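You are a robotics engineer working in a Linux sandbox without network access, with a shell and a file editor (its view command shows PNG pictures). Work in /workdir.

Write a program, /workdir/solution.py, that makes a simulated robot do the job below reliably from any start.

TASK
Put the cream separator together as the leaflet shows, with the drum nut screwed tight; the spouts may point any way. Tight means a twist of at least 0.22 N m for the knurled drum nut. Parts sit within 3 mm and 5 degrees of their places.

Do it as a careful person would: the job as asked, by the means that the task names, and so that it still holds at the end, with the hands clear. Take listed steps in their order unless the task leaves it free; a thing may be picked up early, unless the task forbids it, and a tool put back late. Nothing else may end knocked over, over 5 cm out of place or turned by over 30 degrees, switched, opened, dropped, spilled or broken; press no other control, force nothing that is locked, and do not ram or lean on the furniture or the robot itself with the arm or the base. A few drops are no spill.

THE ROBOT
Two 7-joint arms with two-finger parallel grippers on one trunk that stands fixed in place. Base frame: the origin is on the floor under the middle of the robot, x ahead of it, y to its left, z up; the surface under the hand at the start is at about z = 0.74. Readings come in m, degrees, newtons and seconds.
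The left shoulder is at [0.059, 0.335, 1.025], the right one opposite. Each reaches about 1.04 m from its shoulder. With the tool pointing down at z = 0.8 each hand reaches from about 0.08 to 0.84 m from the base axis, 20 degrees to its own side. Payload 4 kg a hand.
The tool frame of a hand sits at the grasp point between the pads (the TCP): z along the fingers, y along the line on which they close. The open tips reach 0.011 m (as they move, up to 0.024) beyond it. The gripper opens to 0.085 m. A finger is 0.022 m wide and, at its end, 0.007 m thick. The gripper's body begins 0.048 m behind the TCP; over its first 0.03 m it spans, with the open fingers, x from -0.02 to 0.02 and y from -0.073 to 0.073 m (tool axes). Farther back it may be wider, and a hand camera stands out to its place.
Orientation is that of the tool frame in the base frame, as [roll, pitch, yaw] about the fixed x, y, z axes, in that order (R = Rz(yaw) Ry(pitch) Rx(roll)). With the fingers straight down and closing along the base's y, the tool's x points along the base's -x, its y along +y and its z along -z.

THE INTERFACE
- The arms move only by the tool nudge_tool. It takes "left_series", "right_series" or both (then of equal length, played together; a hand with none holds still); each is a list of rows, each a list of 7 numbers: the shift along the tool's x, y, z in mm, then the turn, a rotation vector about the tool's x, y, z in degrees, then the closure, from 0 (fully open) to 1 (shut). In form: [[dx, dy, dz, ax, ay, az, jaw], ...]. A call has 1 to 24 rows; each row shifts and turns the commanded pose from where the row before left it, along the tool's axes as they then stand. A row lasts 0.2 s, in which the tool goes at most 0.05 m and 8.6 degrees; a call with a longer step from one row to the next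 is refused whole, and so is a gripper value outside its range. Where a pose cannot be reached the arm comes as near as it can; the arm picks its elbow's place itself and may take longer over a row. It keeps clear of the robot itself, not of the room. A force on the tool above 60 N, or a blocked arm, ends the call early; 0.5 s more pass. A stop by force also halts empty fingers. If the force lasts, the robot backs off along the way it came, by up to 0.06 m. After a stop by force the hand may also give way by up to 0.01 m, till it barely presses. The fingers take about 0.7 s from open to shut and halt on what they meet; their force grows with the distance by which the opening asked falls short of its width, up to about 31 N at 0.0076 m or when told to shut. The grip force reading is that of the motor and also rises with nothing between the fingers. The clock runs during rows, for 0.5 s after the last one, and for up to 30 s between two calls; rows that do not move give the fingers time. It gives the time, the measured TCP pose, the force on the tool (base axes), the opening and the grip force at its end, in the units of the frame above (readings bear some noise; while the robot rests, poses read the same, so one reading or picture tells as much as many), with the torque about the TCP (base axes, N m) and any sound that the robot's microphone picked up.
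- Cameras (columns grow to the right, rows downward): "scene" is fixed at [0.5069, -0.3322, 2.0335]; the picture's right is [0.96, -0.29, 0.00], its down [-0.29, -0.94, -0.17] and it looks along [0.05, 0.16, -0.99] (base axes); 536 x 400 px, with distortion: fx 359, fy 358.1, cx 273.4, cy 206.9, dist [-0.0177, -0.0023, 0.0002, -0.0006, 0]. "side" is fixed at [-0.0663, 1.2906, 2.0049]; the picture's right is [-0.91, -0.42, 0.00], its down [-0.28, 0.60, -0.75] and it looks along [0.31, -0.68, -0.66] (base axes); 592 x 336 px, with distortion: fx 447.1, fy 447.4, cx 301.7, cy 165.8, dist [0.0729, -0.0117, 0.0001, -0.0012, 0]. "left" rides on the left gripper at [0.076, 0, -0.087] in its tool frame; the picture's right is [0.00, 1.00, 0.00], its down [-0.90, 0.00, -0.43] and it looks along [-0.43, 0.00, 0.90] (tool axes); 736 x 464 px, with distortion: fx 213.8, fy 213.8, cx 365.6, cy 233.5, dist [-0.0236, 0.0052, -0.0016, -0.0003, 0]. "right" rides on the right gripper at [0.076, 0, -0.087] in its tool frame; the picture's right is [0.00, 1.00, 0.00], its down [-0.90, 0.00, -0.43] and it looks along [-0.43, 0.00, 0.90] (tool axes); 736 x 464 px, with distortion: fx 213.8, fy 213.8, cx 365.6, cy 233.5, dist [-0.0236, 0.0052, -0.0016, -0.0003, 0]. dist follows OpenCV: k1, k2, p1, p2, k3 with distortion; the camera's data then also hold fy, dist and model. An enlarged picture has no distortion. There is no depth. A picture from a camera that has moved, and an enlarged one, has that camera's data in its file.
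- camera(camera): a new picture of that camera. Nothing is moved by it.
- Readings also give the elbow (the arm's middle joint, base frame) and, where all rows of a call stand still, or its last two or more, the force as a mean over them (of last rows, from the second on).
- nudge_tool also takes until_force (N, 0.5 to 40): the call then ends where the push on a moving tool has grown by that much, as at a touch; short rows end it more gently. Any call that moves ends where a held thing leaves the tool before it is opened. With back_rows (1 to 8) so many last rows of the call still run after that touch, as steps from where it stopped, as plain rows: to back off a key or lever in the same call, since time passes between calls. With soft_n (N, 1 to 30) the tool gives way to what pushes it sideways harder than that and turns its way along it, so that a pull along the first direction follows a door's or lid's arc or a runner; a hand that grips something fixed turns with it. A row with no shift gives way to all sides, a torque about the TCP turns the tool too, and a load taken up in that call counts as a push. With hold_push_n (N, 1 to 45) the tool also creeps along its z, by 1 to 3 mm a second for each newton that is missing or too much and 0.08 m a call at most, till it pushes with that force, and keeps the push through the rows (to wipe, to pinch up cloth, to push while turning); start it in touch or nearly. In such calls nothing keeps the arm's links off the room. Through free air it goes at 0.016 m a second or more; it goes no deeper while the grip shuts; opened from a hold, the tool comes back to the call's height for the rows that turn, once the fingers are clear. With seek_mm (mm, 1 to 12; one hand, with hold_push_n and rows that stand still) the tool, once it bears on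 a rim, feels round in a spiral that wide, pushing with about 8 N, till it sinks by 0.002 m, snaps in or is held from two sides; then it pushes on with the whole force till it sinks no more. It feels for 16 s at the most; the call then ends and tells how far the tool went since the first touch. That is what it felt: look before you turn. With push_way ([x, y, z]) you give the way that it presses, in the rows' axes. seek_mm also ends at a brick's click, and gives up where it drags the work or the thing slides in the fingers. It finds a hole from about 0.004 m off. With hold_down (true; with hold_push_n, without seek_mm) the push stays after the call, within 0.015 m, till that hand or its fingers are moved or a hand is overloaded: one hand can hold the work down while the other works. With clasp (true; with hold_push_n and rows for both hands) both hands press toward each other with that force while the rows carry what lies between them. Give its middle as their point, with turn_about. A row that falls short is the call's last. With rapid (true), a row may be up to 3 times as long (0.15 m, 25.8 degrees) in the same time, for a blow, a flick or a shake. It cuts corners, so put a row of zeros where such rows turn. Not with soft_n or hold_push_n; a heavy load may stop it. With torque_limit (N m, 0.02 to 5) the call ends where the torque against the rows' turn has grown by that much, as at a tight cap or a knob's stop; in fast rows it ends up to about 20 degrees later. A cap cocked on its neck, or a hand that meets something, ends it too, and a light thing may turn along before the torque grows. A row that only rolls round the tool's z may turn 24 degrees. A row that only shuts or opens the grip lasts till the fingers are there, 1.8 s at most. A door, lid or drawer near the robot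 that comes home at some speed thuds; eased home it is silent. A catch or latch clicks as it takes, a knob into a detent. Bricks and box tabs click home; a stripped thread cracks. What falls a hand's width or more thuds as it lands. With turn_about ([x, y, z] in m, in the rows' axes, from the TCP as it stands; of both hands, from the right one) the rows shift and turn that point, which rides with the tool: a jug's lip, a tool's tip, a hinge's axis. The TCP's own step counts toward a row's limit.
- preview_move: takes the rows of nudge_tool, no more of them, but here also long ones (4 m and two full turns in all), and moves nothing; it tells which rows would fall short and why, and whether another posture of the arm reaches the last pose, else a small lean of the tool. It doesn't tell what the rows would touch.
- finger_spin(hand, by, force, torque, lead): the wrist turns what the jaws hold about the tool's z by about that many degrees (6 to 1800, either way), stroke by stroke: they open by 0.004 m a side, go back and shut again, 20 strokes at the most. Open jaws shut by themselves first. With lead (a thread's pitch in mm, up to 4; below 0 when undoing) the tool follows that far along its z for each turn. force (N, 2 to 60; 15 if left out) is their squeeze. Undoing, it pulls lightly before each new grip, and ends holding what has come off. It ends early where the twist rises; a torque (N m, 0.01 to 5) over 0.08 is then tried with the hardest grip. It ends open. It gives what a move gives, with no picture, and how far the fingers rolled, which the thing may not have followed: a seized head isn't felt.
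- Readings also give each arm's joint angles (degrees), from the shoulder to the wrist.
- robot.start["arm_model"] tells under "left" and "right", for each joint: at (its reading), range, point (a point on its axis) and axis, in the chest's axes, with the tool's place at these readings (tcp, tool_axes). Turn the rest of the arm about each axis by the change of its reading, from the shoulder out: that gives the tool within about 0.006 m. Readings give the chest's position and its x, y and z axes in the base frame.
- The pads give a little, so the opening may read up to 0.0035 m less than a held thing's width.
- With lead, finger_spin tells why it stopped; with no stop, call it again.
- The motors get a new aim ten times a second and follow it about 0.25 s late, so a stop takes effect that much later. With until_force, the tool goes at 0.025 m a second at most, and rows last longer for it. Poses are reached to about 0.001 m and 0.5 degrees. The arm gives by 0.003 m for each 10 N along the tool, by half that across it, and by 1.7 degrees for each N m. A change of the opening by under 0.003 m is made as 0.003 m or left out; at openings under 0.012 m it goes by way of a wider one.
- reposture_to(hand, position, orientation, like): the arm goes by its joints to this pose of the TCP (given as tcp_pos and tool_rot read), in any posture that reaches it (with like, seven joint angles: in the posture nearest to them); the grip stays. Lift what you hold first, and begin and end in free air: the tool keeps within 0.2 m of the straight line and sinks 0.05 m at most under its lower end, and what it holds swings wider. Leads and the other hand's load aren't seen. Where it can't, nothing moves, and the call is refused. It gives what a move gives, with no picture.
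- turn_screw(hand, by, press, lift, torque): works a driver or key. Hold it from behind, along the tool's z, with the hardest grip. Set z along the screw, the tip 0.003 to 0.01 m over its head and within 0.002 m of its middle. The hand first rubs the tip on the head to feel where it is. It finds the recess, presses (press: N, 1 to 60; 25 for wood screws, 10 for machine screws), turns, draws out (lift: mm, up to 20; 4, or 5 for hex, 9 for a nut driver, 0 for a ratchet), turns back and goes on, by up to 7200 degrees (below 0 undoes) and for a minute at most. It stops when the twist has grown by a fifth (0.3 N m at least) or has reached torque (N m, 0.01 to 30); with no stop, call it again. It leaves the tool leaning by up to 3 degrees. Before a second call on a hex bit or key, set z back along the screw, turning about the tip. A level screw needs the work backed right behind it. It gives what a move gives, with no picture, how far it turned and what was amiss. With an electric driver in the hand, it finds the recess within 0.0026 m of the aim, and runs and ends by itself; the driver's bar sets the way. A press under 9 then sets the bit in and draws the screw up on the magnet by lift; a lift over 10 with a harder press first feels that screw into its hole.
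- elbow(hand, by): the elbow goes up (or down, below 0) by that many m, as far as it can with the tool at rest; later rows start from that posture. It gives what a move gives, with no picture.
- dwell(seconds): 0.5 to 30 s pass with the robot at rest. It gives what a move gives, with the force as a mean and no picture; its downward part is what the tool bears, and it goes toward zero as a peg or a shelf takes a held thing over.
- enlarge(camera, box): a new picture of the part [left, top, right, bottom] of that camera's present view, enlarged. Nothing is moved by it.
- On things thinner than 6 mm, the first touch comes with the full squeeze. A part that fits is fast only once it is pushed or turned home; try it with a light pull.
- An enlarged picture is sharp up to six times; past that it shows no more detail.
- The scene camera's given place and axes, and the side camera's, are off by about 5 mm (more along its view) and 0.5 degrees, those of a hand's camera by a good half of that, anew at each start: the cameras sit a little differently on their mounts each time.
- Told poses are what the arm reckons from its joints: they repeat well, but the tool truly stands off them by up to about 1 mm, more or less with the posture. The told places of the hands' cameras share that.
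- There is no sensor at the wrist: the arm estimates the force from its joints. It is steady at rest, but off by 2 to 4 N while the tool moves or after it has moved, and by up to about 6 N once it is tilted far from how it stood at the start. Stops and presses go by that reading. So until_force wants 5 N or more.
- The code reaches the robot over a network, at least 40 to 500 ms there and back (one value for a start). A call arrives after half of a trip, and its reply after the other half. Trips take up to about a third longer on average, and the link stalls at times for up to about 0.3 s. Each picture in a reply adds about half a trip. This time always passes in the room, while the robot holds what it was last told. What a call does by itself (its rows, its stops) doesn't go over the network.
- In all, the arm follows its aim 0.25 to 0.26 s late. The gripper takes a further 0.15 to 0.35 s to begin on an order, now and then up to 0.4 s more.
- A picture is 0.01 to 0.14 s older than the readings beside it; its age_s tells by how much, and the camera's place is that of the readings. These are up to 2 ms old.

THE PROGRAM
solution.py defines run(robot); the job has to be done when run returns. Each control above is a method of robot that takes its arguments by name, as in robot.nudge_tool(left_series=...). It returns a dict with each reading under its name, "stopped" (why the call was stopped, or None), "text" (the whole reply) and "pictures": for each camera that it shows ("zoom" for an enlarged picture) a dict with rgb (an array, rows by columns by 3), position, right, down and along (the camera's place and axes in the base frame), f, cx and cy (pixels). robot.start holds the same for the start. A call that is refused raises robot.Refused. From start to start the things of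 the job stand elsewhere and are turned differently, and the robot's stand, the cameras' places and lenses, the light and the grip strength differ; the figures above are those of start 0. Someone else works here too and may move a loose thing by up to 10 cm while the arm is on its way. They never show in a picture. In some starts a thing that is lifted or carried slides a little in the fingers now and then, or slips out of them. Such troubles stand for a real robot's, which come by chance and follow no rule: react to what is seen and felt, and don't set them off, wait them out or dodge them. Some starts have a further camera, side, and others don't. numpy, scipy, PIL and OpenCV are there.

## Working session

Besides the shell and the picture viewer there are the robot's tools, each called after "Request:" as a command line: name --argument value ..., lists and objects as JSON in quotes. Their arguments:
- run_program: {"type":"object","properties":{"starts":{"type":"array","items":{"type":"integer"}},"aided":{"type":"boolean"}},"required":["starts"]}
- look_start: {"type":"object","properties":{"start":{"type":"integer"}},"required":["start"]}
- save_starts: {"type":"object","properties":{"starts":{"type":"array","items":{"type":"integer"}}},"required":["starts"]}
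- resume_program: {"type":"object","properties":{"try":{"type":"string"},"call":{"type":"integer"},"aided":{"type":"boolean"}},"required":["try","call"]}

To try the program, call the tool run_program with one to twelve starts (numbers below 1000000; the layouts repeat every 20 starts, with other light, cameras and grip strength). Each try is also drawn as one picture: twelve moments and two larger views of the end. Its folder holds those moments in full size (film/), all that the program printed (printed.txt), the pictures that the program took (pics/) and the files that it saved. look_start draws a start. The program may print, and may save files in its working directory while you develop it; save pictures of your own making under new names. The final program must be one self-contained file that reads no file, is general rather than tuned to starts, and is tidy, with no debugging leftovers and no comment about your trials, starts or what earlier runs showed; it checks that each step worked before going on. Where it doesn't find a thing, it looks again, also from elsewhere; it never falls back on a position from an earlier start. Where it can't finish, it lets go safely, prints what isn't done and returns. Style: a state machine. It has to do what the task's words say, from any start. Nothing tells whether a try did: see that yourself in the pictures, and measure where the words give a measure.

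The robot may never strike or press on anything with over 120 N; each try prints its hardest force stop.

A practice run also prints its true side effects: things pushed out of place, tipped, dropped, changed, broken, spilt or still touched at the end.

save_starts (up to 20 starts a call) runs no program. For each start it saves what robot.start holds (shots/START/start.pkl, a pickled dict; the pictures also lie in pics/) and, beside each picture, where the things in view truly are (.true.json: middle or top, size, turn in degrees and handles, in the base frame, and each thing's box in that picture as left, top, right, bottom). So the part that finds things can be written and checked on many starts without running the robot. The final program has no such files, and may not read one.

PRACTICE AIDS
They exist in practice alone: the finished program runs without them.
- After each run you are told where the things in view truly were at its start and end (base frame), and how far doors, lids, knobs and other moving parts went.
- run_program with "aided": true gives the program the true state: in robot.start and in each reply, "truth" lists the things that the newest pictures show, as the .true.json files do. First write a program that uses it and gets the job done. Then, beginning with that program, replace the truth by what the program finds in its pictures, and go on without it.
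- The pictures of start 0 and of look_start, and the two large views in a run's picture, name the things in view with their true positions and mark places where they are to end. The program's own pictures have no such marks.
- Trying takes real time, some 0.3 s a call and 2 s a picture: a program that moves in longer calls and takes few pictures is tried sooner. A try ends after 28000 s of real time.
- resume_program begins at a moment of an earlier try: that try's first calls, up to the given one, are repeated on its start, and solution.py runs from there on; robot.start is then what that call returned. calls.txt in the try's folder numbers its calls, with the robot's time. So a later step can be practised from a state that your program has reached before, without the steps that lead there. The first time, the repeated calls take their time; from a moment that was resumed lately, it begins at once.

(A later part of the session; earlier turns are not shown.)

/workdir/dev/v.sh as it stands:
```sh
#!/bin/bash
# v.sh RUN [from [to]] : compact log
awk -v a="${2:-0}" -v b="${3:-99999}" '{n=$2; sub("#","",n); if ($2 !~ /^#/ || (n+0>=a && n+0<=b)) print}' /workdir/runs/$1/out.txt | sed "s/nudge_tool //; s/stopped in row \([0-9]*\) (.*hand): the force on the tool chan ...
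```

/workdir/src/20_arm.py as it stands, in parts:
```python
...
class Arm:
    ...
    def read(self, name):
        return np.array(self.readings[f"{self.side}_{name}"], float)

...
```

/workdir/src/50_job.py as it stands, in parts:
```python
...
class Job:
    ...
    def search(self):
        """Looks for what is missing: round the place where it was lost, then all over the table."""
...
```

Request:
run_program --starts '[84,85,86,87,88,89,90,91,92,93]'

```text
start 84: the program ran to its end; ended at 1899 s after 663 calls; force stops 0; side effects: none; picture: runs/034_start84/film.png
truly, at the start (base frame, m): separator motor base middle [0.58, -0.25, 0.796], turned -90.0 degrees; drum base middle [0.382, -0.082, 0.787], turned -89.0 degrees; brass distributor middle [0.428, -0.19, 0.768], turned 99.0 degrees; cone disc middle [0.513, 0.162, 0.771], turned -88.0 degrees; cone disc middle [0.517, 0.074, 0.771], turned -88.0 degrees; cone disc middle [0.52, -0.014, 0.771], turned -88.0 degrees; cone disc middle [0.601, 0.166, 0.771], turned -88.0 degrees; cone disc middle [0.605, 0.078, 0.771], turned -88.0 degrees; cone disc middle [0.608, -0.01, 0.771], turned -88.0 degrees; cone disc middle [0.689, 0.17, 0.771], turned -88.0 degrees; cone disc middle [0.693, 0.082, 0.771], turned -88.0 degrees; blue parting cone middle [0.696, -0.006, 0.776], turned -88.0 degrees; drum hood middle [0.412, -0.29, 0.774], turned -172.0 degrees; white skim spout middle [0.387, -0.509, 0.756], turned -166.0 degrees; yellow cream spout middle [0.784, -0.369, 0.756], turned 172.0 degrees; float chamber middle [0.578, -0.663, 0.774], turned 84.0 degrees
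truly, at the end (base frame, m): separator motor base middle [0.58, -0.25, 0.796], turned -90.0 degrees; drum base middle [0.58, -0.25, 0.875], turned -91.0 degrees; brass distributor middle [0.581, -0.25, 0.869], turned 68.0 degrees; cone disc middle [0.582, -0.25, 0.875], turned -88.0 degrees; cone disc middle [0.581, -0.25, 0.864], turned -86.0 degrees; cone disc middle [0.581, -0.25, 0.856], turned -86.0 degrees; cone disc middle [0.582, -0.25, 0.871], turned -110.0 degrees; cone disc middle [0.581, -0.25, 0.86], turned -86.0 degrees; cone disc middle [0.581, -0.251, 0.852], turned -83.0 degrees; cone disc middle [0.581, -0.25, 0.879], turned -84.0 degrees; cone disc middle [0.581, -0.251, 0.867], turned -94.0 degrees; blue parting cone middle [0.58, -0.25, 0.888], turned -121.0 degrees; drum hood middle [0.58, -0.249, 0.875], turned -171.0 degrees; white skim spout middle [0.387, -0.509, 0.756], turned -166.0 degrees; yellow cream spout middle [0.784, -0.369, 0.756], turned 172.0 degrees; float chamber middle [0.578, -0.663, 0.774], turned 84.0 degrees
stack 13 ['#82 dropped drum base', '#121 dropped distributor', '#197 dropped cone disc', '#271 the cone disc is not where it was', '#418 dropped parting cone', '#492 dropped drum nut', '#496 the drum nut is not seen on its seat', '#593 the drum nut is not to be found', '#609 the drum nut is not where it was', '#617 no hand can bring the drum nut to its place', '#623 no hand can bring the drum nut to its place', '#643 the drum nut is not where it was', '#663 the drum nut is not where it was']

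start 85: the program ran to its end; ended at 1924 s after 705 calls; force stops 0; side effects: cs hood is still touched; picture: runs/034_start85/film.png
truly, at the start (base frame, m): separator motor base middle [0.65, -0.274, 0.796], turned 88.0 degrees; drum base middle [0.323, -0.083, 0.787], turned -68.0 degrees; brass distributor middle [0.417, -0.194, 0.768], turned 69.0 degrees; cone disc middle [0.301, 0.254, 0.771], turned -98.0 degrees; cone disc middle [0.289, 0.167, 0.771], turned -98.0 degrees; cone disc middle [0.277, 0.079, 0.771], turned -98.0 degrees; cone disc middle [0.388, 0.241, 0.771], turned -98.0 degrees; cone disc middle [0.376, 0.154, 0.771], turned -98.0 degrees; cone disc middle [0.364, 0.067, 0.771], turned -98.0 degrees; cone disc middle [0.476, 0.229, 0.771], turned -98.0 degrees; cone disc middle [0.463, 0.142, 0.771], turned -98.0 degrees; blue parting cone middle [0.451, 0.055, 0.776], turned -98.0 degrees; drum hood middle [0.402, -0.321, 0.774], turned 116.0 degrees; white skim spout middle [0.281, -0.646, 0.756], turned 13.0 degrees; yellow cream spout middle [0.499, -0.472, 0.756], turned 87.0 degrees; float chamber middle [0.516, -0.649, 0.774], turned 16.0 degrees
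truly, at the end (base frame, m): separator motor base middle [0.65, -0.274, 0.796], turned 88.0 degrees; drum base middle [0.65, -0.274, 0.875], turned -92.0 degrees; brass distributor middle [0.65, -0.275, 0.869], turned -117.0 degrees; cone disc middle [0.651, -0.275, 0.879], turned -145.0 degrees; cone disc middle [0.65, -0.275, 0.871], turned -142.0 degrees; cone disc middle [0.651, -0.275, 0.864], turned -109.0 degrees; cone disc middle [0.65, -0.275, 0.875], turned -106.0 degrees; cone disc middle [0.651, -0.274, 0.86], turned -111.0 degrees; cone disc middle [0.65, -0.276, 0.852], turned -105.0 degrees; cone disc middle [0.65, -0.275, 0.867], turned -115.0 degrees; cone disc middle [0.65, -0.275, 0.856], turned -130.0 degrees; blue parting cone middle [0.651, -0.275, 0.888], turned -135.0 degrees; drum hood middle [0.187, -0.328, 0.765], turned 169.0 degrees; white skim spout middle [0.281, -0.646, 0.756], turned 13.0 degrees; yellow cream spout middle [0.499, -0.472, 0.756], turned 87.0 degrees; float chamber middle [0.516, -0.649, 0.774], turned 16.0 degrees
stack 12 ['#27 the drum base is not where it was', '#75 dropped distributor', '#96 the left  row 6 (left hand): the held thing left the tool; the command', '#143 dropped cone disc', '#249 dropped cone disc', '#265 the left hand was stopped as it rose: stopped in row 4 (left hand): th', '#280 the left hand was stopped as it rose: stopped in row 4 (left hand): th', '#297 the left  row 1 (left hand): the held thing left the tool; the command', '#312 the left hand was stopped as it rose: stopped in row 4 (left hand): th', '#327 the left hand was stopped as it rose: stopped in row 4 (left hand): th', '#342 the left hand was stopped as it rose: stopped in row 4 (left hand): th', '#357 the left hand was stopped as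 it rose: stopped in row 4 (left hand): th', '#403 dropped parting cone', '#462 dropped drum hood', '#488 no hand can bring the drum hood to its place', '#576 the drum hood is not to be found', '#662 the drum hood is not to be found', '#686 no hand can bring the drum hood to its place', '#705 no hand can bring the drum hood to its place']

start 86: the program ran to its end; ended at 596 s after 149 calls; force stops 0; side effects: cs drum on the floor; picture: runs/034_start86/film.png
truly, at the start (base frame, m): separator motor base middle [0.707, -0.128, 0.796], turned -175.0 degrees; drum base middle [0.427, -0.06, 0.787], turned -73.0 degrees; brass distributor middle [0.317, -0.079, 0.768], turned -116.0 degrees; cone disc middle [0.327, 0.351, 0.771], turned -83.0 degrees; cone disc middle [0.338, 0.264, 0.771], turned -83.0 degrees; cone disc middle [0.348, 0.176, 0.771], turned -83.0 degrees; cone disc middle [0.415, 0.362, 0.771], turned -83.0 degrees; cone disc middle [0.425, 0.274, 0.771], turned -83.0 degrees; cone disc middle [0.435, 0.187, 0.771], turned -83.0 degrees; cone disc middle [0.502, 0.372, 0.771], turned -83.0 degrees; cone disc middle [0.512, 0.285, 0.771], turned -83.0 degrees; blue parting cone middle [0.523, 0.197, 0.776], turned -83.0 degrees; drum hood middle [0.426, -0.205, 0.774], turned 171.0 degrees; white skim spout middle [0.369, -0.468, 0.756], turned -177.0 degrees; yellow cream spout middle [0.582, -0.341, 0.756], turned 85.0 degrees; float chamber middle [0.534, -0.542, 0.774], turned 91.0 degrees
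truly, at the end (base frame, m): separator motor base middle [0.707, -0.128, 0.796], turned -175.0 degrees; drum base middle [0.844, -0.128, 0.024], turned -73.0 degrees; brass distributor middle [0.317, -0.079, 0.768], turned -116.0 degrees; cone disc middle [0.327, 0.351, 0.771], turned -83.0 degrees; cone disc middle [0.338, 0.264, 0.771], turned -83.0 degrees; cone disc middle [0.348, 0.176, 0.771], turned -83.0 degrees; cone disc middle [0.415, 0.362, 0.771], turned -83.0 degrees; cone disc middle [0.425, 0.274, 0.771], turned -83.0 degrees; cone disc middle [0.435, 0.187, 0.771], turned -83.0 degrees; cone disc middle [0.502, 0.372, 0.771], turned -83.0 degrees; cone disc middle [0.512, 0.285, 0.771], turned -83.0 degrees; blue parting cone middle [0.523, 0.197, 0.776], turned -83.0 degrees; drum hood middle [0.426, -0.205, 0.774], turned 171.0 degrees; white skim spout middle [0.369, -0.468, 0.756], turned -177.0 degrees; yellow cream spout middle [0.582, -0.341, 0.756], turned 85.0 degrees; float chamber middle [0.534, -0.542, 0.774], turned 91.0 degrees
stack 1 ['#33 dropped drum base', '#82 no hand can bring the drum base to its place', '#92 no hand can bring the drum base to its place', '#101 no hand can bring the drum base to its place', '#107 the drum base is not where it was', '#118 no hand can bring the drum base to its place', '#124 no hand can bring the drum base to its place', '#128 no hand can bring the drum base to its place', '#137 the drum base is not where it was', '#149 no hand can bring the drum base to its place']

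start 87: the program ran to its end; ended at 771 s after 232 calls; force stops 0; side effects: none; picture: runs/034_start87/film.png
truly, at the start (base frame, m): separator motor base middle [0.503, -0.212, 0.796], turned 175.0 degrees; drum base middle [0.419, -0.02, 0.787], turned -99.0 degrees; brass distributor middle [0.321, -0.163, 0.768], turned -146.0 degrees; cone disc middle [0.465, 0.303, 0.771], turned -101.0 degrees; cone disc middle [0.448, 0.216, 0.771], turned -101.0 degrees; cone disc middle [0.431, 0.13, 0.771], turned -101.0 degrees; cone disc middle [0.551, 0.286, 0.771], turned -101.0 degrees; cone disc middle [0.534, 0.2, 0.771], turned -101.0 degrees; cone disc middle [0.518, 0.113, 0.771], turned -101.0 degrees; cone disc middle [0.637, 0.27, 0.771], turned -101.0 degrees; cone disc middle [0.621, 0.183, 0.771], turned -101.0 degrees; blue parting cone middle [0.604, 0.097, 0.776], turned -101.0 degrees; drum hood middle [0.322, -0.29, 0.774], turned -78.0 degrees; white skim spout middle [0.354, -0.505, 0.756], turned 37.0 degrees; yellow cream spout middle [0.575, -0.418, 0.756], turned 94.0 degrees; float chamber middle [0.556, -0.602, 0.774], turned -88.0 degrees
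truly, at the end (base frame, m): separator motor base middle [0.503, -0.212, 0.796], turned 175.0 degrees; drum base middle [0.503, -0.212, 0.876], turned -5.0 degrees; brass distributor middle [0.521, -0.16, 0.864], turned -131.0 degrees; cone disc middle [0.465, 0.303, 0.771], turned -101.0 degrees; cone disc middle [0.448, 0.216, 0.771], turned -101.0 degrees; cone disc middle [0.431, 0.13, 0.771], turned -101.0 degrees; cone disc middle [0.551, 0.286, 0.771], turned -101.0 degrees; cone disc middle [0.534, 0.2, 0.771], turned -101.0 degrees; cone disc middle [0.518, 0.113, 0.771], turned -101.0 degrees; cone disc middle [0.637, 0.27, 0.771], turned -101.0 degrees; cone disc middle [0.621, 0.183, 0.771], turned -101.0 degrees; blue parting cone middle [0.604, 0.097, 0.776], turned -101.0 degrees; drum hood middle [0.322, -0.29, 0.774], turned -78.0 degrees; white skim spout middle [0.354, -0.505, 0.756], turned 37.0 degrees; yellow cream spout middle [0.575, -0.418, 0.756], turned 94.0 degrees; float chamber middle [0.556, -0.602, 0.774], turned -88.0 degrees
stack 2 ['#34 dropped drum base', '#38 the drum base is not seen on its seat', '#49 no hand can bring the drum base to its place', '#93 dropped distributor', '#97 the distributor is not seen on its seat', '#140 the distributor is not to be found', '#186 the distributor is not to be found', '#232 the distributor is not to be found']

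start 88: the program ran to its end; ended at 944 s after 409 calls; force stops 0; side effects: cs nut is still touched; picture: runs/034_start88/film.png
truly, at the start (base frame, m): separator motor base middle [0.501, -0.173, 0.796], turned -75.0 degrees; drum base middle [0.325, 0.036, 0.787], turned -74.0 degrees; brass distributor middle [0.259, -0.08, 0.768], turned 40.0 degrees; cone disc middle [0.359, 0.361, 0.771], turned -101.0 degrees; cone disc middle [0.342, 0.274, 0.771], turned -101.0 degrees; cone disc middle [0.326, 0.188, 0.771], turned -101.0 degrees; cone disc middle [0.446, 0.344, 0.771], turned -101.0 degrees; cone disc middle [0.429, 0.258, 0.771], turned -101.0 degrees; cone disc middle [0.412, 0.171, 0.771], turned -101.0 degrees; cone disc middle [0.532, 0.327, 0.771], turned -101.0 degrees; cone disc middle [0.515, 0.241, 0.771], turned -101.0 degrees; blue parting cone middle [0.498, 0.154, 0.776], turned -101.0 degrees; drum hood middle [0.321, -0.233, 0.774], turned 128.0 degrees; white skim spout middle [0.323, -0.453, 0.756], turned -5.0 degrees; yellow cream spout middle [0.743, -0.229, 0.756], turned 96.0 degrees; float chamber middle [0.503, -0.479, 0.774], turned 103.0 degrees
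truly, at the end (base frame, m): separator motor base middle [0.501, -0.173, 0.796], turned -75.0 degrees; drum base middle [0.501, -0.173, 0.876], turned -78.0 degrees; brass distributor middle [0.501, -0.172, 0.87], turned 53.0 degrees; cone disc middle [0.502, -0.172, 0.879], turned -64.0 degrees; cone disc middle [0.502, -0.172, 0.868], turned -105.0 degrees; cone disc middle [0.502, -0.172, 0.856], turned -140.0 degrees; cone disc middle [0.502, -0.172, 0.875], turned -100.0 degrees; cone disc middle [0.502, -0.172, 0.864], turned -115.0 degrees; cone disc middle [0.501, -0.171, 0.852], turned -98.0 degrees; cone disc middle [0.502, -0.172, 0.871], turned -110.0 degrees; cone disc middle [0.502, -0.172, 0.86], turned -115.0 degrees; blue parting cone middle [0.502, -0.172, 0.888], turned -98.0 degrees; drum hood middle [0.501, -0.172, 0.875], turned 127.0 degrees; white skim spout middle [0.323, -0.453, 0.756], turned -5.0 degrees; yellow cream spout middle [0.743, -0.229, 0.756], turned 96.0 degrees; float chamber middle [0.503, -0.479, 0.774], turned 103.0 degrees
stack 13 ['#53 dropped distributor', '#57 the distributor is not seen on its seat', '#111 dropped cone disc', '#126 the right hand was stopped as it rose: stopped in row 4 (right hand): ', '#141 the right hand was stopped as it rose: stopped in row 3 (right hand): ', '#263 dropped cone disc', '#273 the cone disc is not where it was', '#316 dropped parting cone', '#362 dropped drum nut']

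start 89: the program ran to its end; ended at 713 s after 334 calls; force stops 0; side effects: cs nut is still touched; picture: runs/034_start89/film.png
truly, at the start (base frame, m): separator motor base middle [0.536, -0.186, 0.796], turned -179.0 degrees; drum base middle [0.431, -0.027, 0.787], turned 166.0 degrees; brass distributor middle [0.296, -0.093, 0.768], turned -121.0 degrees; cone disc middle [0.36, 0.339, 0.771], turned -97.0 degrees; cone disc middle [0.349, 0.251, 0.771], turned -97.0 degrees; cone disc middle [0.339, 0.164, 0.771], turned -97.0 degrees; cone disc middle [0.447, 0.329, 0.771], turned -97.0 degrees; cone disc middle [0.437, 0.241, 0.771], turned -97.0 degrees; cone disc middle [0.427, 0.154, 0.771], turned -97.0 degrees; cone disc middle [0.535, 0.318, 0.771], turned -97.0 degrees; cone disc middle [0.524, 0.231, 0.771], turned -97.0 degrees; blue parting cone middle [0.514, 0.143, 0.776], turned -97.0 degrees; drum hood middle [0.301, -0.248, 0.774], turned -99.0 degrees; white skim spout middle [0.485, -0.388, 0.756], turned -1.0 degrees; yellow cream spout middle [0.761, -0.195, 0.756], turned -178.0 degrees; float chamber middle [0.523, -0.627, 0.774], turned -4.0 degrees
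truly, at the end (base frame, m): separator motor base middle [0.536, -0.186, 0.796], turned -179.0 degrees; drum base middle [0.537, -0.186, 0.876], turned -180.0 degrees; brass distributor middle [0.538, -0.185, 0.87], turned 101.0 degrees; cone disc middle [0.537, -0.186, 0.879], turned -131.0 degrees; cone disc middle [0.537, -0.186, 0.868], turned -55.0 degrees; cone disc middle [0.538, -0.185, 0.856], turned -94.0 degrees; cone disc middle [0.537, -0.186, 0.875], turned -98.0 degrees; cone disc middle [0.538, -0.185, 0.864], turned -105.0 degrees; cone disc middle [0.538, -0.185, 0.852], turned -101.0 degrees; cone disc middle [0.538, -0.186, 0.871], turned -65.0 degrees; cone disc middle [0.538, -0.186, 0.86], turned -111.0 degrees; blue parting cone middle [0.537, -0.185, 0.888], turned -82.0 degrees; drum hood middle [0.538, -0.185, 0.875], turned -99.0 degrees; white skim spout middle [0.485, -0.388, 0.756], turned -1.0 degrees; yellow cream spout middle [0.761, -0.195, 0.756], turned -178.0 degrees; float chamber middle [0.523, -0.627, 0.774], turned -4.0 degrees
stack 13 ['#55 dropped distributor', '#176 dropped cone disc', '#272 dropped parting cone', '#316 dropped drum nut']

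start 90: the program ran to its end; ended at 474 s after 121 calls; force stops 0; side effects: none; picture: runs/034_start90/film.png
truly, at the start (base frame, m): separator motor base middle [0.629, -0.207, 0.796], turned -95.0 degrees; drum base middle [0.445, -0.035, 0.787], turned -167.0 degrees; brass distributor middle [0.451, -0.217, 0.768], turned -155.0 degrees; cone disc middle [0.457, 0.245, 0.771], turned -79.0 degrees; cone disc middle [0.474, 0.158, 0.771], turned -79.0 degrees; cone disc middle [0.49, 0.072, 0.771], turned -79.0 degrees; cone disc middle [0.544, 0.261, 0.771], turned -79.0 degrees; cone disc middle [0.56, 0.174, 0.771], turned -79.0 degrees; cone disc middle [0.576, 0.088, 0.771], turned -79.0 degrees; cone disc middle [0.63, 0.277, 0.771], turned -79.0 degrees; cone disc middle [0.647, 0.191, 0.771], turned -79.0 degrees; blue parting cone middle [0.663, 0.104, 0.776], turned -79.0 degrees; drum hood middle [0.696, -0.409, 0.774], turned -69.0 degrees; white skim spout middle [0.462, -0.42, 0.756], turned 0.0 degrees; yellow cream spout middle [0.891, -0.319, 0.756], turned 157.0 degrees; float chamber middle [0.663, -0.639, 0.774], turned 65.0 degrees
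truly, at the end (base frame, m): separator motor base middle [0.629, -0.207, 0.796], turned -95.0 degrees; drum base middle [0.619, -0.189, 0.889], turned -161.0 degrees; brass distributor middle [0.451, -0.217, 0.768], turned -155.0 degrees; cone disc middle [0.457, 0.245, 0.771], turned -79.0 degrees; cone disc middle [0.474, 0.158, 0.771], turned -79.0 degrees; cone disc middle [0.49, 0.072, 0.771], turned -79.0 degrees; cone disc middle [0.544, 0.261, 0.771], turned -79.0 degrees; cone disc middle [0.56, 0.174, 0.771], turned -79.0 degrees; cone disc middle [0.576, 0.088, 0.771], turned -79.0 degrees; cone disc middle [0.63, 0.277, 0.771], turned -79.0 degrees; cone disc middle [0.647, 0.191, 0.771], turned -79.0 degrees; blue parting cone middle [0.663, 0.104, 0.776], turned -79.0 degrees; drum hood middle [0.696, -0.409, 0.774], turned -69.0 degrees; white skim spout middle [0.462, -0.42, 0.756], turned 0.0 degrees; yellow cream spout middle [0.891, -0.319, 0.756], turned 157.0 degrees; float chamber middle [0.663, -0.639, 0.774], turned 65.0 degrees
stack 1 ['#33 dropped drum base', '#37 the drum base is not seen on its seat', '#51 no hand can bring the drum base to its place', '#65 no hand can bring the drum base to its place', '#75 no hand can bring the drum base to its place', '#85 no hand can bring the drum base to its place', '#89 no hand can bring the drum base to its place', '#93 no hand can bring the drum base to its place', '#107 no hand can bring the drum base to its place', '#121 no hand can bring the drum base to its place']

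start 91: the program ran to its end; ended at 921 s after 357 calls; force stops 0; side effects: none; picture: runs/034_start91/film.png
truly, at the start (base frame, m): separator motor base middle [0.572, -0.093, 0.796], turned -89.0 degrees; drum base middle [0.382, 0.051, 0.787], turned 46.0 degrees; brass distributor middle [0.424, -0.057, 0.768], turned -102.0 degrees; cone disc middle [0.436, 0.401, 0.771], turned -107.0 degrees; cone disc middle [0.411, 0.317, 0.771], turned -107.0 degrees; cone disc middle [0.385, 0.232, 0.771], turned -107.0 degrees; cone disc middle [0.521, 0.375, 0.771], turned -107.0 degrees; cone disc middle [0.495, 0.291, 0.771], turned -107.0 degrees; cone disc middle [0.469, 0.207, 0.771], turned -107.0 degrees; cone disc middle [0.605, 0.349, 0.771], turned -107.0 degrees; cone disc middle [0.579, 0.265, 0.771], turned -107.0 degrees; blue parting cone middle [0.553, 0.181, 0.776], turned -107.0 degrees; drum hood middle [0.387, -0.196, 0.774], turned -21.0 degrees; white skim spout middle [0.415, -0.434, 0.756], turned -13.0 degrees; yellow cream spout middle [0.623, -0.3, 0.756], turned 90.0 degrees; float chamber middle [0.583, -0.45, 0.774], turned 95.0 degrees
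truly, at the end (base frame, m): separator motor base middle [0.572, -0.093, 0.796], turned -89.0 degrees; drum base middle [0.572, -0.093, 0.876], turned 3.0 degrees; brass distributor middle [0.573, -0.093, 0.869], turned -83.0 degrees; cone disc middle [0.187, 0.006, 0.055], turned 99.0 degrees; cone disc middle [0.573, -0.094, 0.868], turned -118.0 degrees; cone disc middle [0.573, -0.093, 0.86], turned -110.0 degrees; cone disc middle [0.574, -0.093, 0.875], turned -112.0 degrees; cone disc middle [0.573, -0.093, 0.864], turned -109.0 degrees; cone disc middle [0.573, -0.093, 0.852], turned -106.0 degrees; cone disc middle [0.573, -0.093, 0.872], turned -115.0 degrees; cone disc middle [0.573, -0.093, 0.856], turned -106.0 degrees; blue parting cone middle [0.553, 0.181, 0.776], turned -107.0 degrees; drum hood middle [0.387, -0.196, 0.774], turned -21.0 degrees; white skim spout middle [0.415, -0.434, 0.756], turned -13.0 degrees; yellow cream spout middle [0.623, -0.3, 0.756], turned 90.0 degrees; float chamber middle [0.583, -0.45, 0.774], turned 95.0 degrees
stack 10 ['#69 dropped distributor', '#158 dropped cone disc', '#220 dropped cone disc', '#295 the cone disc is not where it was', '#301 no hand can bring the cone disc to its place', '#305 no hand can bring the cone disc to its place', '#313 no hand can bring the cone disc to its place', '#319 the cone disc is not where it was', '#337 the cone disc is not where it was', '#343 no hand can bring the cone disc to its place', '#349 the cone disc is not where it was', '#357 the cone disc is not where it was']

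start 92: the program ran to its end; ended at 339 s after 97 calls; force stops 0; side effects: cs holder was pushed out of place; picture: runs/034_start92/film.png
truly, at the start (base frame, m): separator motor base middle [0.532, -0.275, 0.796], turned 3.0 degrees; drum base middle [0.384, -0.088, 0.787], turned -95.0 degrees; brass distributor middle [0.487, -0.134, 0.768], turned -91.0 degrees; cone disc middle [0.385, 0.191, 0.771], turned -84.0 degrees; cone disc middle [0.394, 0.104, 0.771], turned -84.0 degrees; cone disc middle [0.403, 0.016, 0.771], turned -84.0 degrees; cone disc middle [0.473, 0.2, 0.771], turned -84.0 degrees; cone disc middle [0.481, 0.113, 0.771], turned -84.0 degrees; cone disc middle [0.49, 0.025, 0.771], turned -84.0 degrees; cone disc middle [0.56, 0.209, 0.771], turned -84.0 degrees; cone disc middle [0.569, 0.122, 0.771], turned -84.0 degrees; blue parting cone middle [0.578, 0.034, 0.776], turned -84.0 degrees; drum hood middle [0.38, -0.269, 0.774], turned 98.0 degrees; white skim spout middle [0.398, -0.627, 0.756], turned -32.0 degrees; yellow cream spout middle [0.625, -0.465, 0.756], turned 91.0 degrees; float chamber middle [0.59, -0.643, 0.774], turned -89.0 degrees
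truly, at the end (base frame, m): separator motor base middle [0.533, -0.276, 0.796], turned 3.0 degrees; drum base middle [0.674, -0.093, 0.764], turned 133.0 degrees; brass distributor middle [0.46, -0.114, 0.768], turned -99.0 degrees; cone disc middle [0.385, 0.191, 0.771], turned -84.0 degrees; cone disc middle [0.394, 0.104, 0.771], turned -84.0 degrees; cone disc middle [0.403, 0.016, 0.771], turned -84.0 degrees; cone disc middle [0.473, 0.2, 0.771], turned -84.0 degrees; cone disc middle [0.481, 0.113, 0.771], turned -84.0 degrees; cone disc middle [0.49, 0.025, 0.771], turned -84.0 degrees; cone disc middle [0.56, 0.209, 0.771], turned -84.0 degrees; cone disc middle [0.569, 0.122, 0.771], turned -84.0 degrees; blue parting cone middle [0.578, 0.034, 0.776], turned -84.0 degrees; drum hood middle [0.38, -0.269, 0.774], turned 98.0 degrees; white skim spout middle [0.398, -0.627, 0.756], turned -32.0 degrees; yellow cream spout middle [0.625, -0.465, 0.756], turned 91.0 degrees; float chamber middle [0.59, -0.643, 0.774], turned -89.0 degrees
stack 1 ['#33 dropped drum base', '#49 no hand can bring the drum base to its place', '#57 no hand can bring the drum base to its place', '#65 no hand can bring the drum base to its place', '#73 the fingers met something on their way to the drum base', '#78 the fingers met something on their way to the drum base', '#80 no hand can bring the drum base to its place', '#87 the fingers met something on their way to the drum base', '#92 the fingers met something on their way to the drum base', '#97 the fingers met something on their way to the drum base']

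start 93: the program ran to its end; ended at 1037 s after 478 calls; force stops 0; side effects: cs hood is still touched; picture: runs/034_start93/film.png
truly, at the start (base frame, m): separator motor base middle [0.535, -0.103, 0.796], turned -89.0 degrees; drum base middle [0.36, 0.055, 0.787], turned -90.0 degrees; brass distributor middle [0.376, -0.039, 0.768], turned 152.0 degrees; cone disc middle [0.364, 0.34, 0.771], turned -95.0 degrees; cone disc middle [0.357, 0.253, 0.771], turned -95.0 degrees; cone disc middle [0.35, 0.165, 0.771], turned -95.0 degrees; cone disc middle [0.452, 0.333, 0.771], turned -95.0 degrees; cone disc middle [0.445, 0.246, 0.771], turned -95.0 degrees; cone disc middle [0.438, 0.158, 0.771], turned -95.0 degrees; cone disc middle [0.539, 0.326, 0.771], turned -95.0 degrees; cone disc middle [0.532, 0.238, 0.771], turned -95.0 degrees; blue parting cone middle [0.525, 0.151, 0.776], turned -95.0 degrees; drum hood middle [0.359, -0.139, 0.774], turned 23.0 degrees; white skim spout middle [0.38, -0.411, 0.756], turned -177.0 degrees; yellow cream spout middle [0.659, -0.271, 0.756], turned 90.0 degrees; float chamber middle [0.531, -0.462, 0.774], turned -89.0 degrees
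truly, at the end (base frame, m): separator motor base middle [0.535, -0.103, 0.796], turned -89.0 degrees; drum base middle [0.535, -0.103, 0.875], turned -179.0 degrees; brass distributor middle [0.536, -0.103, 0.869], turned 147.0 degrees; cone disc middle [0.536, -0.103, 0.879], turned -168.0 degrees; cone disc middle [0.536, -0.104, 0.867], turned 175.0 degrees; cone disc middle [0.536, -0.103, 0.856], turned -132.0 degrees; cone disc middle [0.537, -0.103, 0.875], turned -91.0 degrees; cone disc middle [0.536, -0.103, 0.864], turned -95.0 degrees; cone disc middle [0.535, -0.103, 0.852], turned -94.0 degrees; cone disc middle [0.537, -0.104, 0.871], turned -94.0 degrees; cone disc middle [0.536, -0.103, 0.86], turned -108.0 degrees; blue parting cone middle [0.537, -0.103, 0.888], turned -96.0 degrees; drum hood middle [0.445, 0.041, 0.868], turned -30.0 degrees; white skim spout middle [0.365, -0.446, 0.756], turned -171.0 degrees; yellow cream spout middle [0.659, -0.271, 0.756], turned 90.0 degrees; float chamber middle [0.531, -0.462, 0.774], turned -89.0 degrees
stack 12 ['#33 dropped drum base', '#113 dropped cone disc', '#129 the right hand was stopped as it rose: stopped in row 4 (right hand): ', '#138 the cone disc is not where it was', '#210 dropped cone disc', '#275 dropped cone disc', '#338 dropped parting cone', '#368 dropped drum hood', '#388 the drum hood is not where it was', '#439 the left arm did not get where it was sent: it fell short', '#445 the left arm did not get where it was sent: it fell short', '#451 the left arm did not get where it was sent: it fell short', '#457 the left arm did not get where it was sent: it fell short', '#464 the left arm did not get where it was sent: it fell short', '#471 the left arm did not get where it was sent: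 it fell short', '#478 the left arm did not get where it was sent: it fell short']
```

```bash
cd /workdir; cat > dev/s.sh <<'E'
#!/bin/bash
# s.sh RUN [from to]: story of troubles
awk -v a="${2:-0}" -v b="${3:-99999}" '{n=$2; sub("#","",n); if (n+0>=a && n+0<=b) print}' /workdir/runs/$1/out.txt | grep -E "DROP |TROUBLE|RESCUE|== HAND|== LAY|Error|^ *[0-9.]+ #[0-9]+ [a-z ]+ \[[^;]*$" | grep -vE "see |dropped|missing| \. " | sed 's/^ *[0-9.]* //; s/  */ /g; s/\[ /[/g; s/\.[0-9][0-9]*\([] ]\)/\1/g; s/tool z.*//' | cut -c1-110
E
chmod +x dev/s.sh; python3 - <<'E'
import cv2,glob,numpy as np
ims=[]
for r in (84,85,86,87,90,91,92,93):
    im=cv2.imread(sorted(glob.glob(f'/workdir/runs/034_start{r}/film/*.png'))[-1]); im=cv2.resize(im,(536,400)); cv2.putText(im,str(r),(5,25),0,0.8,(0,0,255),2); ims.append(im[20:380,40:500])
cv2.imwrite('/workdir/dev/o.png',np.vstack([np.hstack(ims[:4]),np.hstack(ims[4:])]))
E
dev/s.sh 034_start84 490; echo; dev/s.sh 034_start86; echo; dev/s.sh 034_start90; echo; dev/s.sh 034_start92
```

```text
#492 DROP drum nut 10/13 [579 -249 938. ]
#496 TROUBLE 2 the drum nut is not seen on its seat
#593 TROUBLE 5 the drum nut is not to be found
#606 drum nut [309 -124 757] t90
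#606 == TAKE 13 drum nut at [309 -124 756] tilt 90 right cost 6 lean -15 take 0 w34 h8 RESCUE
#609 TROUBLE 6 the drum nut is not where it was
#617 drum nut [310 -166 751] t92
#617 TROUBLE 7 no hand can bring the drum nut to its place
#623 drum nut [329 -227 747] t88
#623 TROUBLE 8 no hand can bring the drum nut to its place
#639 drum nut [311 -235 759] t93
#639 == TAKE 13 drum nut at [311 -235 759] tilt 93 left cost 6 lean 12 take -0 w34 h8 RESCUE
#643 TROUBLE 9 the drum nut is not where it was
#661 drum nut [311 -530 775] t92
#661 == TAKE 13 drum nut at [311 -530 774] tilt 92 right cost 6 lean -17 take 0 w34 h8 RESCUE
#663 TROUBLE 10 the drum nut is not where it was

#33 DROP drum base 13/18 [669 -119 869]
#82 drum base [534 -541 869] t177
#82 TROUBLE 2 no hand can bring the drum base to its place
#92 drum base [533 -542 868] t177
#92 TROUBLE 3 no hand can bring the drum base to its place
#101 drum base [541 -543 872] t174
#101 TROUBLE 4 no hand can bring the drum base to its place
#105 drum base [539 -549 875] t166
#105 == TAKE 1 drum base at [539 -548 875] tilt 166 right cost 8 lean -46 take 115 w16 h76 RESCUE
#107 TROUBLE 5 the drum base is not where it was
#118 drum base [540 -543 873] t178
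#118 TROUBLE 6 no hand can bring the drum base to its place
#124 drum base [539 -547 873] t179
#124 TROUBLE 7 no hand can bring the drum base to its place
#128 drum base [542 -546 872] t170
#128 TROUBLE 8 no hand can bring the drum base to its place
#135 drum base [540 -548 875] t165
#135 == TAKE 1 drum base at [539 -548 875] tilt 165 right cost 8 lean -45 take 115 w16 h76 RESCUE
#137 TROUBLE 9 the drum base is not where it was
#149 drum base [534 -546 873] t177
#149 TROUBLE 10 no hand can bring the drum base to its place

#33 DROP drum base 10/13 [628 -201 869]
#37 TROUBLE 2 the drum base is not seen on its seat
#51 drum base [608 -173 861] t148
#51 TROUBLE 3 no hand can bring the drum base to its place
#65 drum base [608 -173 861] t148
#65 TROUBLE 4 no hand can bring the drum base to its place
#75 drum base [609 -174 861] t148
#75 TROUBLE 5 no hand can bring the drum base to its place
#85 drum base [608 -173 861] t148
#85 TROUBLE 6 no hand can bring the drum base to its place
#89 drum base [608 -174 861] t148
#89 TROUBLE 7 no hand can bring the drum base to its place
#93 drum base [609 -173 861] t148
#93 TROUBLE 8 no hand can bring the drum base to its place
#107 drum base [609 -173 861] t148
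#107 TROUBLE 9 no hand can bring the drum base to its place
#121 drum base [609 -173 861] t148
#121 TROUBLE 10 no hand can bring the drum base to its place

#33 DROP drum base 8/14 [519 -202 870]
#49 drum base [692 -64 781] t112
#49 TROUBLE 2 no hand can bring the drum base to its place
#57 drum base [693 -64 781] t112
#57 TROUBLE 3 no hand can bring the drum base to its place
#65 drum base [693 -64 782] t112
#65 TROUBLE 4 no hand can bring the drum base to its place
#69 drum base [692 -64 781] t112
#69 == TAKE 1 drum base at [692 -63 781 ] tilt 112 right cost 9 lean 51 take 70 w16 h33 RESCUE
#73 TROUBLE 5 the fingers met something on their way to the drum base
#75 == TAKE 1 drum base at [692 -63 781 ] tilt 112 right cost 9 lean 51 take 70 w16 h33 RESCUE
#78 TROUBLE 6 the fingers met something on their way to the drum base
#80 TROUBLE 7 no hand can bring the drum base to its place
#84 drum base [688 -53 781] t112
#84 == TAKE 1 drum base at [687 -52 781] tilt 112 right cost 6 lean -37 take -106 w16 h33 RESCUE
#87 TROUBLE 8 the fingers met something on their way to the drum base
#89 == TAKE 1 drum base at [687 -53 781] tilt 112 right cost 6 lean -37 take -106 w16 h33 RESCUE
#92 TROUBLE 9 the fingers met something on their way to the drum base
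#94 == TAKE 1 drum base at [687 -52 781] tilt 112 right cost 6 lean -37 take -106 w16 h33 RESCUE
#97 TROUBLE 10 the fingers met something on their way to the drum base
```

View /workdir/dev/o.png

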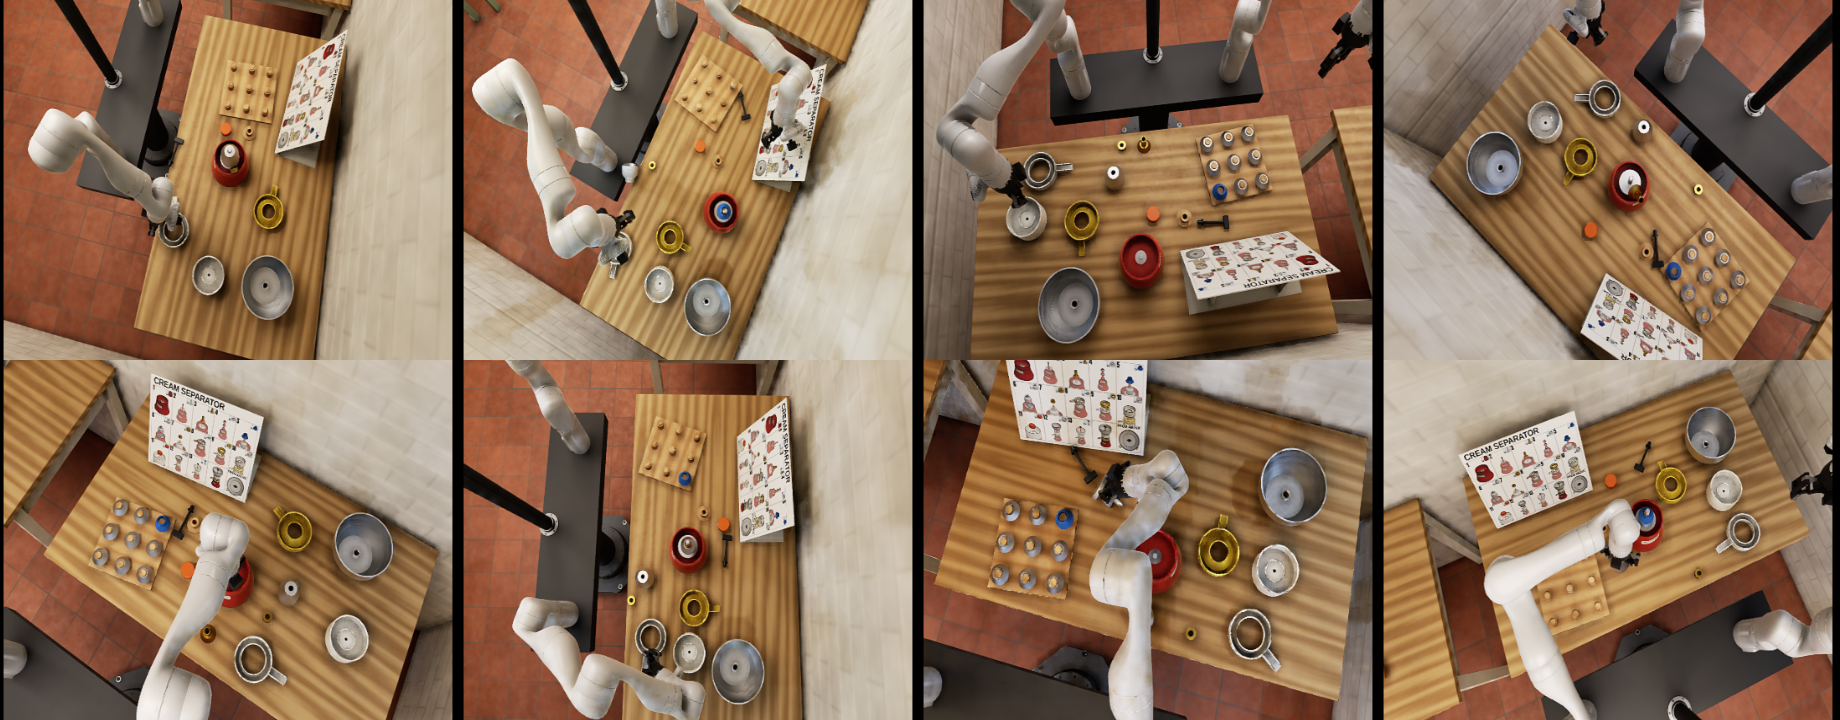

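```bash
cd /workdir && cat > dev/t23.py <<'E'
import re,glob
for f in sorted(glob.glob('/workdir/runs/0*/out.txt')):
    L=open(f).read().split('\n')
    for i,l in enumerate(L):
        if ' . ' in l and 'held thing left' in l:
            tk=[k for k in range(i) if '== TAKE' in L[k]]; lf=[k for k in range(i) if '== LIFT' in L[k] or '== CARRY' in L[k]]
            if not tk or 'RESCUE' in L[tk[-1]]: continue
            t0=float(L[[k for k in lf if k>tk[-1]][0]].split()[0]) if [k for k in lf if k>tk[-1]] else 0
            print(f.split('/')[3],re.search(r'TAKE (\d+ [a-z ]+) at (\[[^]]*\])',L[tk[-1]]).groups(),'dt %.1f'%(float(l.split()[0])-t0),re.search(r'n=\d+',l).group(),re.search(r'row \d+',l).group(),re.search(r'p=\[[^]]*\]',l).group(), 'thud' if 'thud' in l else '')
E
python3 dev/t23.py | sed 's/  */ /g'; dev/s.sh 033_start78; dev/s.sh 033_start80; dev/s.sh 033_start75
```

```text
023_start60 ('2 distributor', '[511.93 76.67 740. ]') dt 3.6 n=20 row 9 p=[547.8 10.9 902.9] 
023_start62 ('13 drum nut', '[333.86 -91.62 740. ]') dt 5.3 n=17 row 12 p=[ 500.6 -117.6 944.8] thud
023_start66 ('12 drum hood', '[ 426.4 -202.95 740. ]') dt 4.0 n=22 row 8 p=[ 504.3 -199. 832.9] 
023_start67 ('1 drum base', '[420.15 -19.95 740. ]') dt 3.3 n=15 row 7 p=[468. -60.7 900.6] 
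023_start67 ('6 cone disc', '[534.82 199.47 763. ]') dt 5.0 n=22 row 15 p=[445.3 -42.2 859.2] 
033_start73 ('9 cone disc', '[451.14 333.32 763. ]') dt 5.8 n=23 row 18 p=[486.8 0.1 921.7] thud
033_start78 ('14 skim spout', '[ 356.58 -347.72 739.32]') dt 3.3 n=24 row 7 p=[ 378.8 -334.7 837.8] 
033_start80 ('14 skim spout', '[ 421.69 -514.21 740. ]') dt 3.2 n=23 row 6 p=[ 426.1 -511.1 811.4] 
#378 TROUBLE 1 the skim spout is not where it was
#384 skim spout [357 -348 739]
#391 TROUBLE 2 the right arm did not get where it was sent: stopped in row 7 (right hand): the held thing left
#399 skim spout [386 -315 740]
#458 == TAKE 18 tap at [558 -169 752] tilt 93 right cost 4 lean -0 take 46 w8 h88 RESCUE spot [644 -221 752]
#466 == LAY 18 right cost 4 spot [644 -221 752] 
#367 TROUBLE 1 the right arm did not get where it was sent: stopped in row 6 (right hand): the held thing left
#374 skim spout [417 -504 740]
#222 TROUBLE 1 the drum nut is not where it was
#228 drum nut [368 -353 740]
```

```bash
cd /workdir && for r in 84 85 88 89 91 93; do grep -A14 "TAKE [0-9]* cone disc.*RESCUE" runs/034_start$r/out.txt | awk -v r=$r '/TAKE/{printf "\n%s %s tilt %s %s take %s %s |", r,$2,$(NF-11),$(NF-10),$(NF-3),$(NF-2)} /n=1 /&&/ \. /{match($0,/p=\[[^]]*\]/); p=substr($0,RSTART,RLENGTH); match($0,/f=\[[^]]*\]/); f=substr($0,RSTART,RLENGTH); match($0,/w=[0-9.]*/); printf " %s %s %s", p,f,substr($0,RSTART,RLENGTH)} /U8|until_force/{match($0,/p=\[[^]]*\]/); split(substr($0,RSTART+3,RLENGTH-4),q," "); printf " z%s", q[3]} /TROUBLE/{printf " FAIL"} /SET_DOWN/{printf " OK"}' | sed 's/  */ /g' | cut -c1-200; done; echo; dev/v.sh 034_start85 255 268 | cut -c1-200
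```

```text
84 #269 tilt tilt 87 take 14 w57 | FAIL p=[ 382.4 -441.7 834.7] f=[ 2. 2.6 -1.1] w=73.2

85 #256 tilt tilt 0 take -55 w10 | z785.8 z775.4 p=[337. -85.8 780. ] f=[3.2 1.6 6.1] w=9.2 FAIL
85 #272 tilt tilt 0 take -60 w10 | z786.6 z775.3 p=[330.9 -90.9 780.3] f=[4.2 3. 6.5] w=9.2 FAIL
85 #287 tilt tilt 0 take -60 w10 | z786.5 z775.2 p=[328.2 -88.1 779.6] f=[4.1 2.7 6.8] w=9.5 OK
85 #304 tilt tilt 0 take -60 w10 | z786.5 z775.1 p=[332.4 -94.7 778.9] f=[1.9 1.2 5.6] w=8.8 FAIL
85 #319 tilt tilt 0 take -60 w10 | z786.3 z775.7 p=[328.6 -92.2 779.6] f=[3.4 1.5 8. ] w=9.5 FAIL
85 #334 tilt tilt 0 take -60 w10 | z786.4 z775.2 p=[330.5 -99. 777.7] f=[-0.5 0.3 4.5] w=10.5 FAIL p=[331.2 -97.9 785.9] f=[ 0.8 1. -0.3] w=20.0
85 #349 tilt tilt 0 take -60 w10 | z786.6 z775.9 p=[ 330.7 -103.9 780. ] f=[3.1 3. 6.4] w=9.2 FAIL p=[ 328.4 -103.2 787.4] f=[0.9 1.3 0.3] w=20.0
85 #364 tilt tilt 0 take -60 w10 | z786.3 z775. p=[ 325.3 -103.2 777.6] f=[0.6 1.4 3.5] w=11.2 OK

88 #118 tilt tilt 0 take 50 w10 | z786.2 z774.9 p=[327.2 19.5 777.6] f=[-1.3 0.6 5.2] w=10.4 FAIL
88 #133 tilt tilt 0 take 52 w10 | z786.1 z775.5 p=[339.8 19.5 779.5] f=[ 4. -0.3 7.6] w=9.6 FAIL
88 #148 tilt tilt 0 take 50 w10 | z786.4 z774.9 p=[335.6 23.6 777.7] f=[0.8 0.3 2.9] w=10.9 OK
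88 #270 tilt tilt 0 take 55 w10 | FAIL p=[348.3 80.5 804.5] f=[ 0.5 -0.8 0.2] w=21.3
88 #279 tilt tilt 0 take 55 w10 | z785.9 z775. p=[309.1 33.5 777.2] f=[ 0.3 -3.5 3.5] w=11.2 OK

89 #183 tilt tilt 0 take -55 w10 | z787. z775.1 p=[ 387. -105.4 780.5] f=[2. 1.4 8.8] w=10.1 OK

91 #293 tilt tilt 92 take -13 w57 | FAIL p=[ 415.2 -497.1 833.7] f=[ 1.2 -1. 1.2] w=73.3 FAIL
91 #317 tilt tilt 87 take -13 w57 | FAIL p=[ 410.3 -492.9 834.1] f=[-0.2 -1.4 -0.1] w=73.3
91 #335 tilt tilt 87 take -13 w57 | FAIL p=[ 399.1 -489.2 825.5] f=[-0.1 -1.4 -1. ] w=73.3 FAIL
91 #347 tilt tilt 87 take -13 w57 | FAIL p=[ 412.1 -491.4 850.3] f=[-1.1 -0.6 0.3] w=73.3
91 #355 tilt 89 right take w57 h0 |

93 #120 tilt tilt 0 take 50 w10 | z785.7 z775.5 p=[381.9 40.9 779.1] f=[-2.4 1.5 6.8] w=9.1 FAIL
93 #136 tilt tilt 0 take 51 w10 | FAIL p=[392.8 48.5 805.1] f=[-1.1 3. -0.9] w=20.1
93 #144 tilt tilt 0 take 61 w10 | z785.7 z775. p=[330.5 -3.2 780.4] f=[-2.2 2. 8.4] w=9.5 OK
93 #282 tilt tilt 180 take 50 w57 | z779.9 z769.7 p=[375.3 52.3 770.2] f=[-0.4 2.3 0.7] w=58.1 OK

 518.0 #255 . r n=11 p=[320. -147.3 881.2] f=[0.2 0.2 -0.5] w=67.5 j=[29 16 -7 124 3 40 32] 
 518.0 #256 missing [] cpu 7.6
 518.0 #256 cone disc [346 -77 740]
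 518.0 #256 == CHOOSE 10 
 518.0 #256 == TAKE 10 cone disc at [346.05 -76.6 740.44] tilt 0 left cost 1.65 lean 0 take -55 w10 h16 RESCUE
 525.6 #257 . r n=16 p=[330.3 -499.8 1129.9] f=[1.2 0.7 -0.1] w=67.5 j=[-6 0 26 91 0 89 2] 
 531.8 #258 . l n=22 p=[335.5 -82.7 805.3] f=[1.3 1.6 0.3] w=20.8 j=[53 41 -4 95 4 44 -5] 
 531.8 #259 see cone disc 1 sup 0.97 n 98 [-0.6 -0.15 -0.29 0. 0. 0.]
 534.4 #260 . l n=3 U8 p=[334.2 -84.5 785.8] f=[1.7 2.1 1.] w=20.8 j=[54 44 -4 95 4 42 -5] 
 534.4 #261 see cone disc 1 sup 0.93 n 83 [0.02 0.29 -0.41 0. 0. 0.]
 535.9 #262 . l n=3 U8 p=[334.2 -84.7 775.4] f=[1.2 1. 0.8] w=20.8 j=[54 45 -4 95 4 41 -5] 
 535.9 #263 see cone disc 1 sup 0.87 n 69 [-0.07 -0.13 -0.23 0. 0. 0.]
 537.2 #264 . l n=1 p=[337. -85.8 780.] f=[3.2 1.6 6.1] w=9.2 j=[54 44 -4 95 4 41 -5] 
 537.2 #264 == LIFT 10 
 538.5 #265 . l n=4 p=[334.4 -84.5 787.6] f=[0.9 1.3 -0.7] w=0.0 j=[54 44 -4 95 4 42 -5] stopped in row 4 (left hand): the held thing left the tool; the commanded pose is now the measured one 
 538.5 #265 == RECOVER 10 
 538.5 #265 TROUBLE 2 the left hand was stopped as it rose: stopped in row 4 (left hand): the held thing left the tool; the commanded pose is now the measured one
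 538.5 #266 see cone disc 1 sup 0.23 n 19 [7.17 4.58 4.68 -5.12 2.57 2.01]
 538.5 #266 see cone disc 1 sup 0.56 n 45 [4.19 4.35 9.96 -24.62 -2.19 -0.63]
 538.5 #266 see cone disc 1 sup 0.96 n 74 [4.62 4.83 10.46 -23.16 0.68 -11.22]
 540.0 #267 . l n=1 p=[334.7 -84.6 787.6] f=[0.8 1.3 -0.7] w=20.0 j=[54 44 -4 95 4 42 -5] 
 541.4 #268 . l n=4 p=[334.2 -84.8 818.] f=[1.2 -0.5 0.3] w=20.0 j=[54 40 -5 94 4 46 -5] 
 541.4 #268 == SEARCH 10 
```

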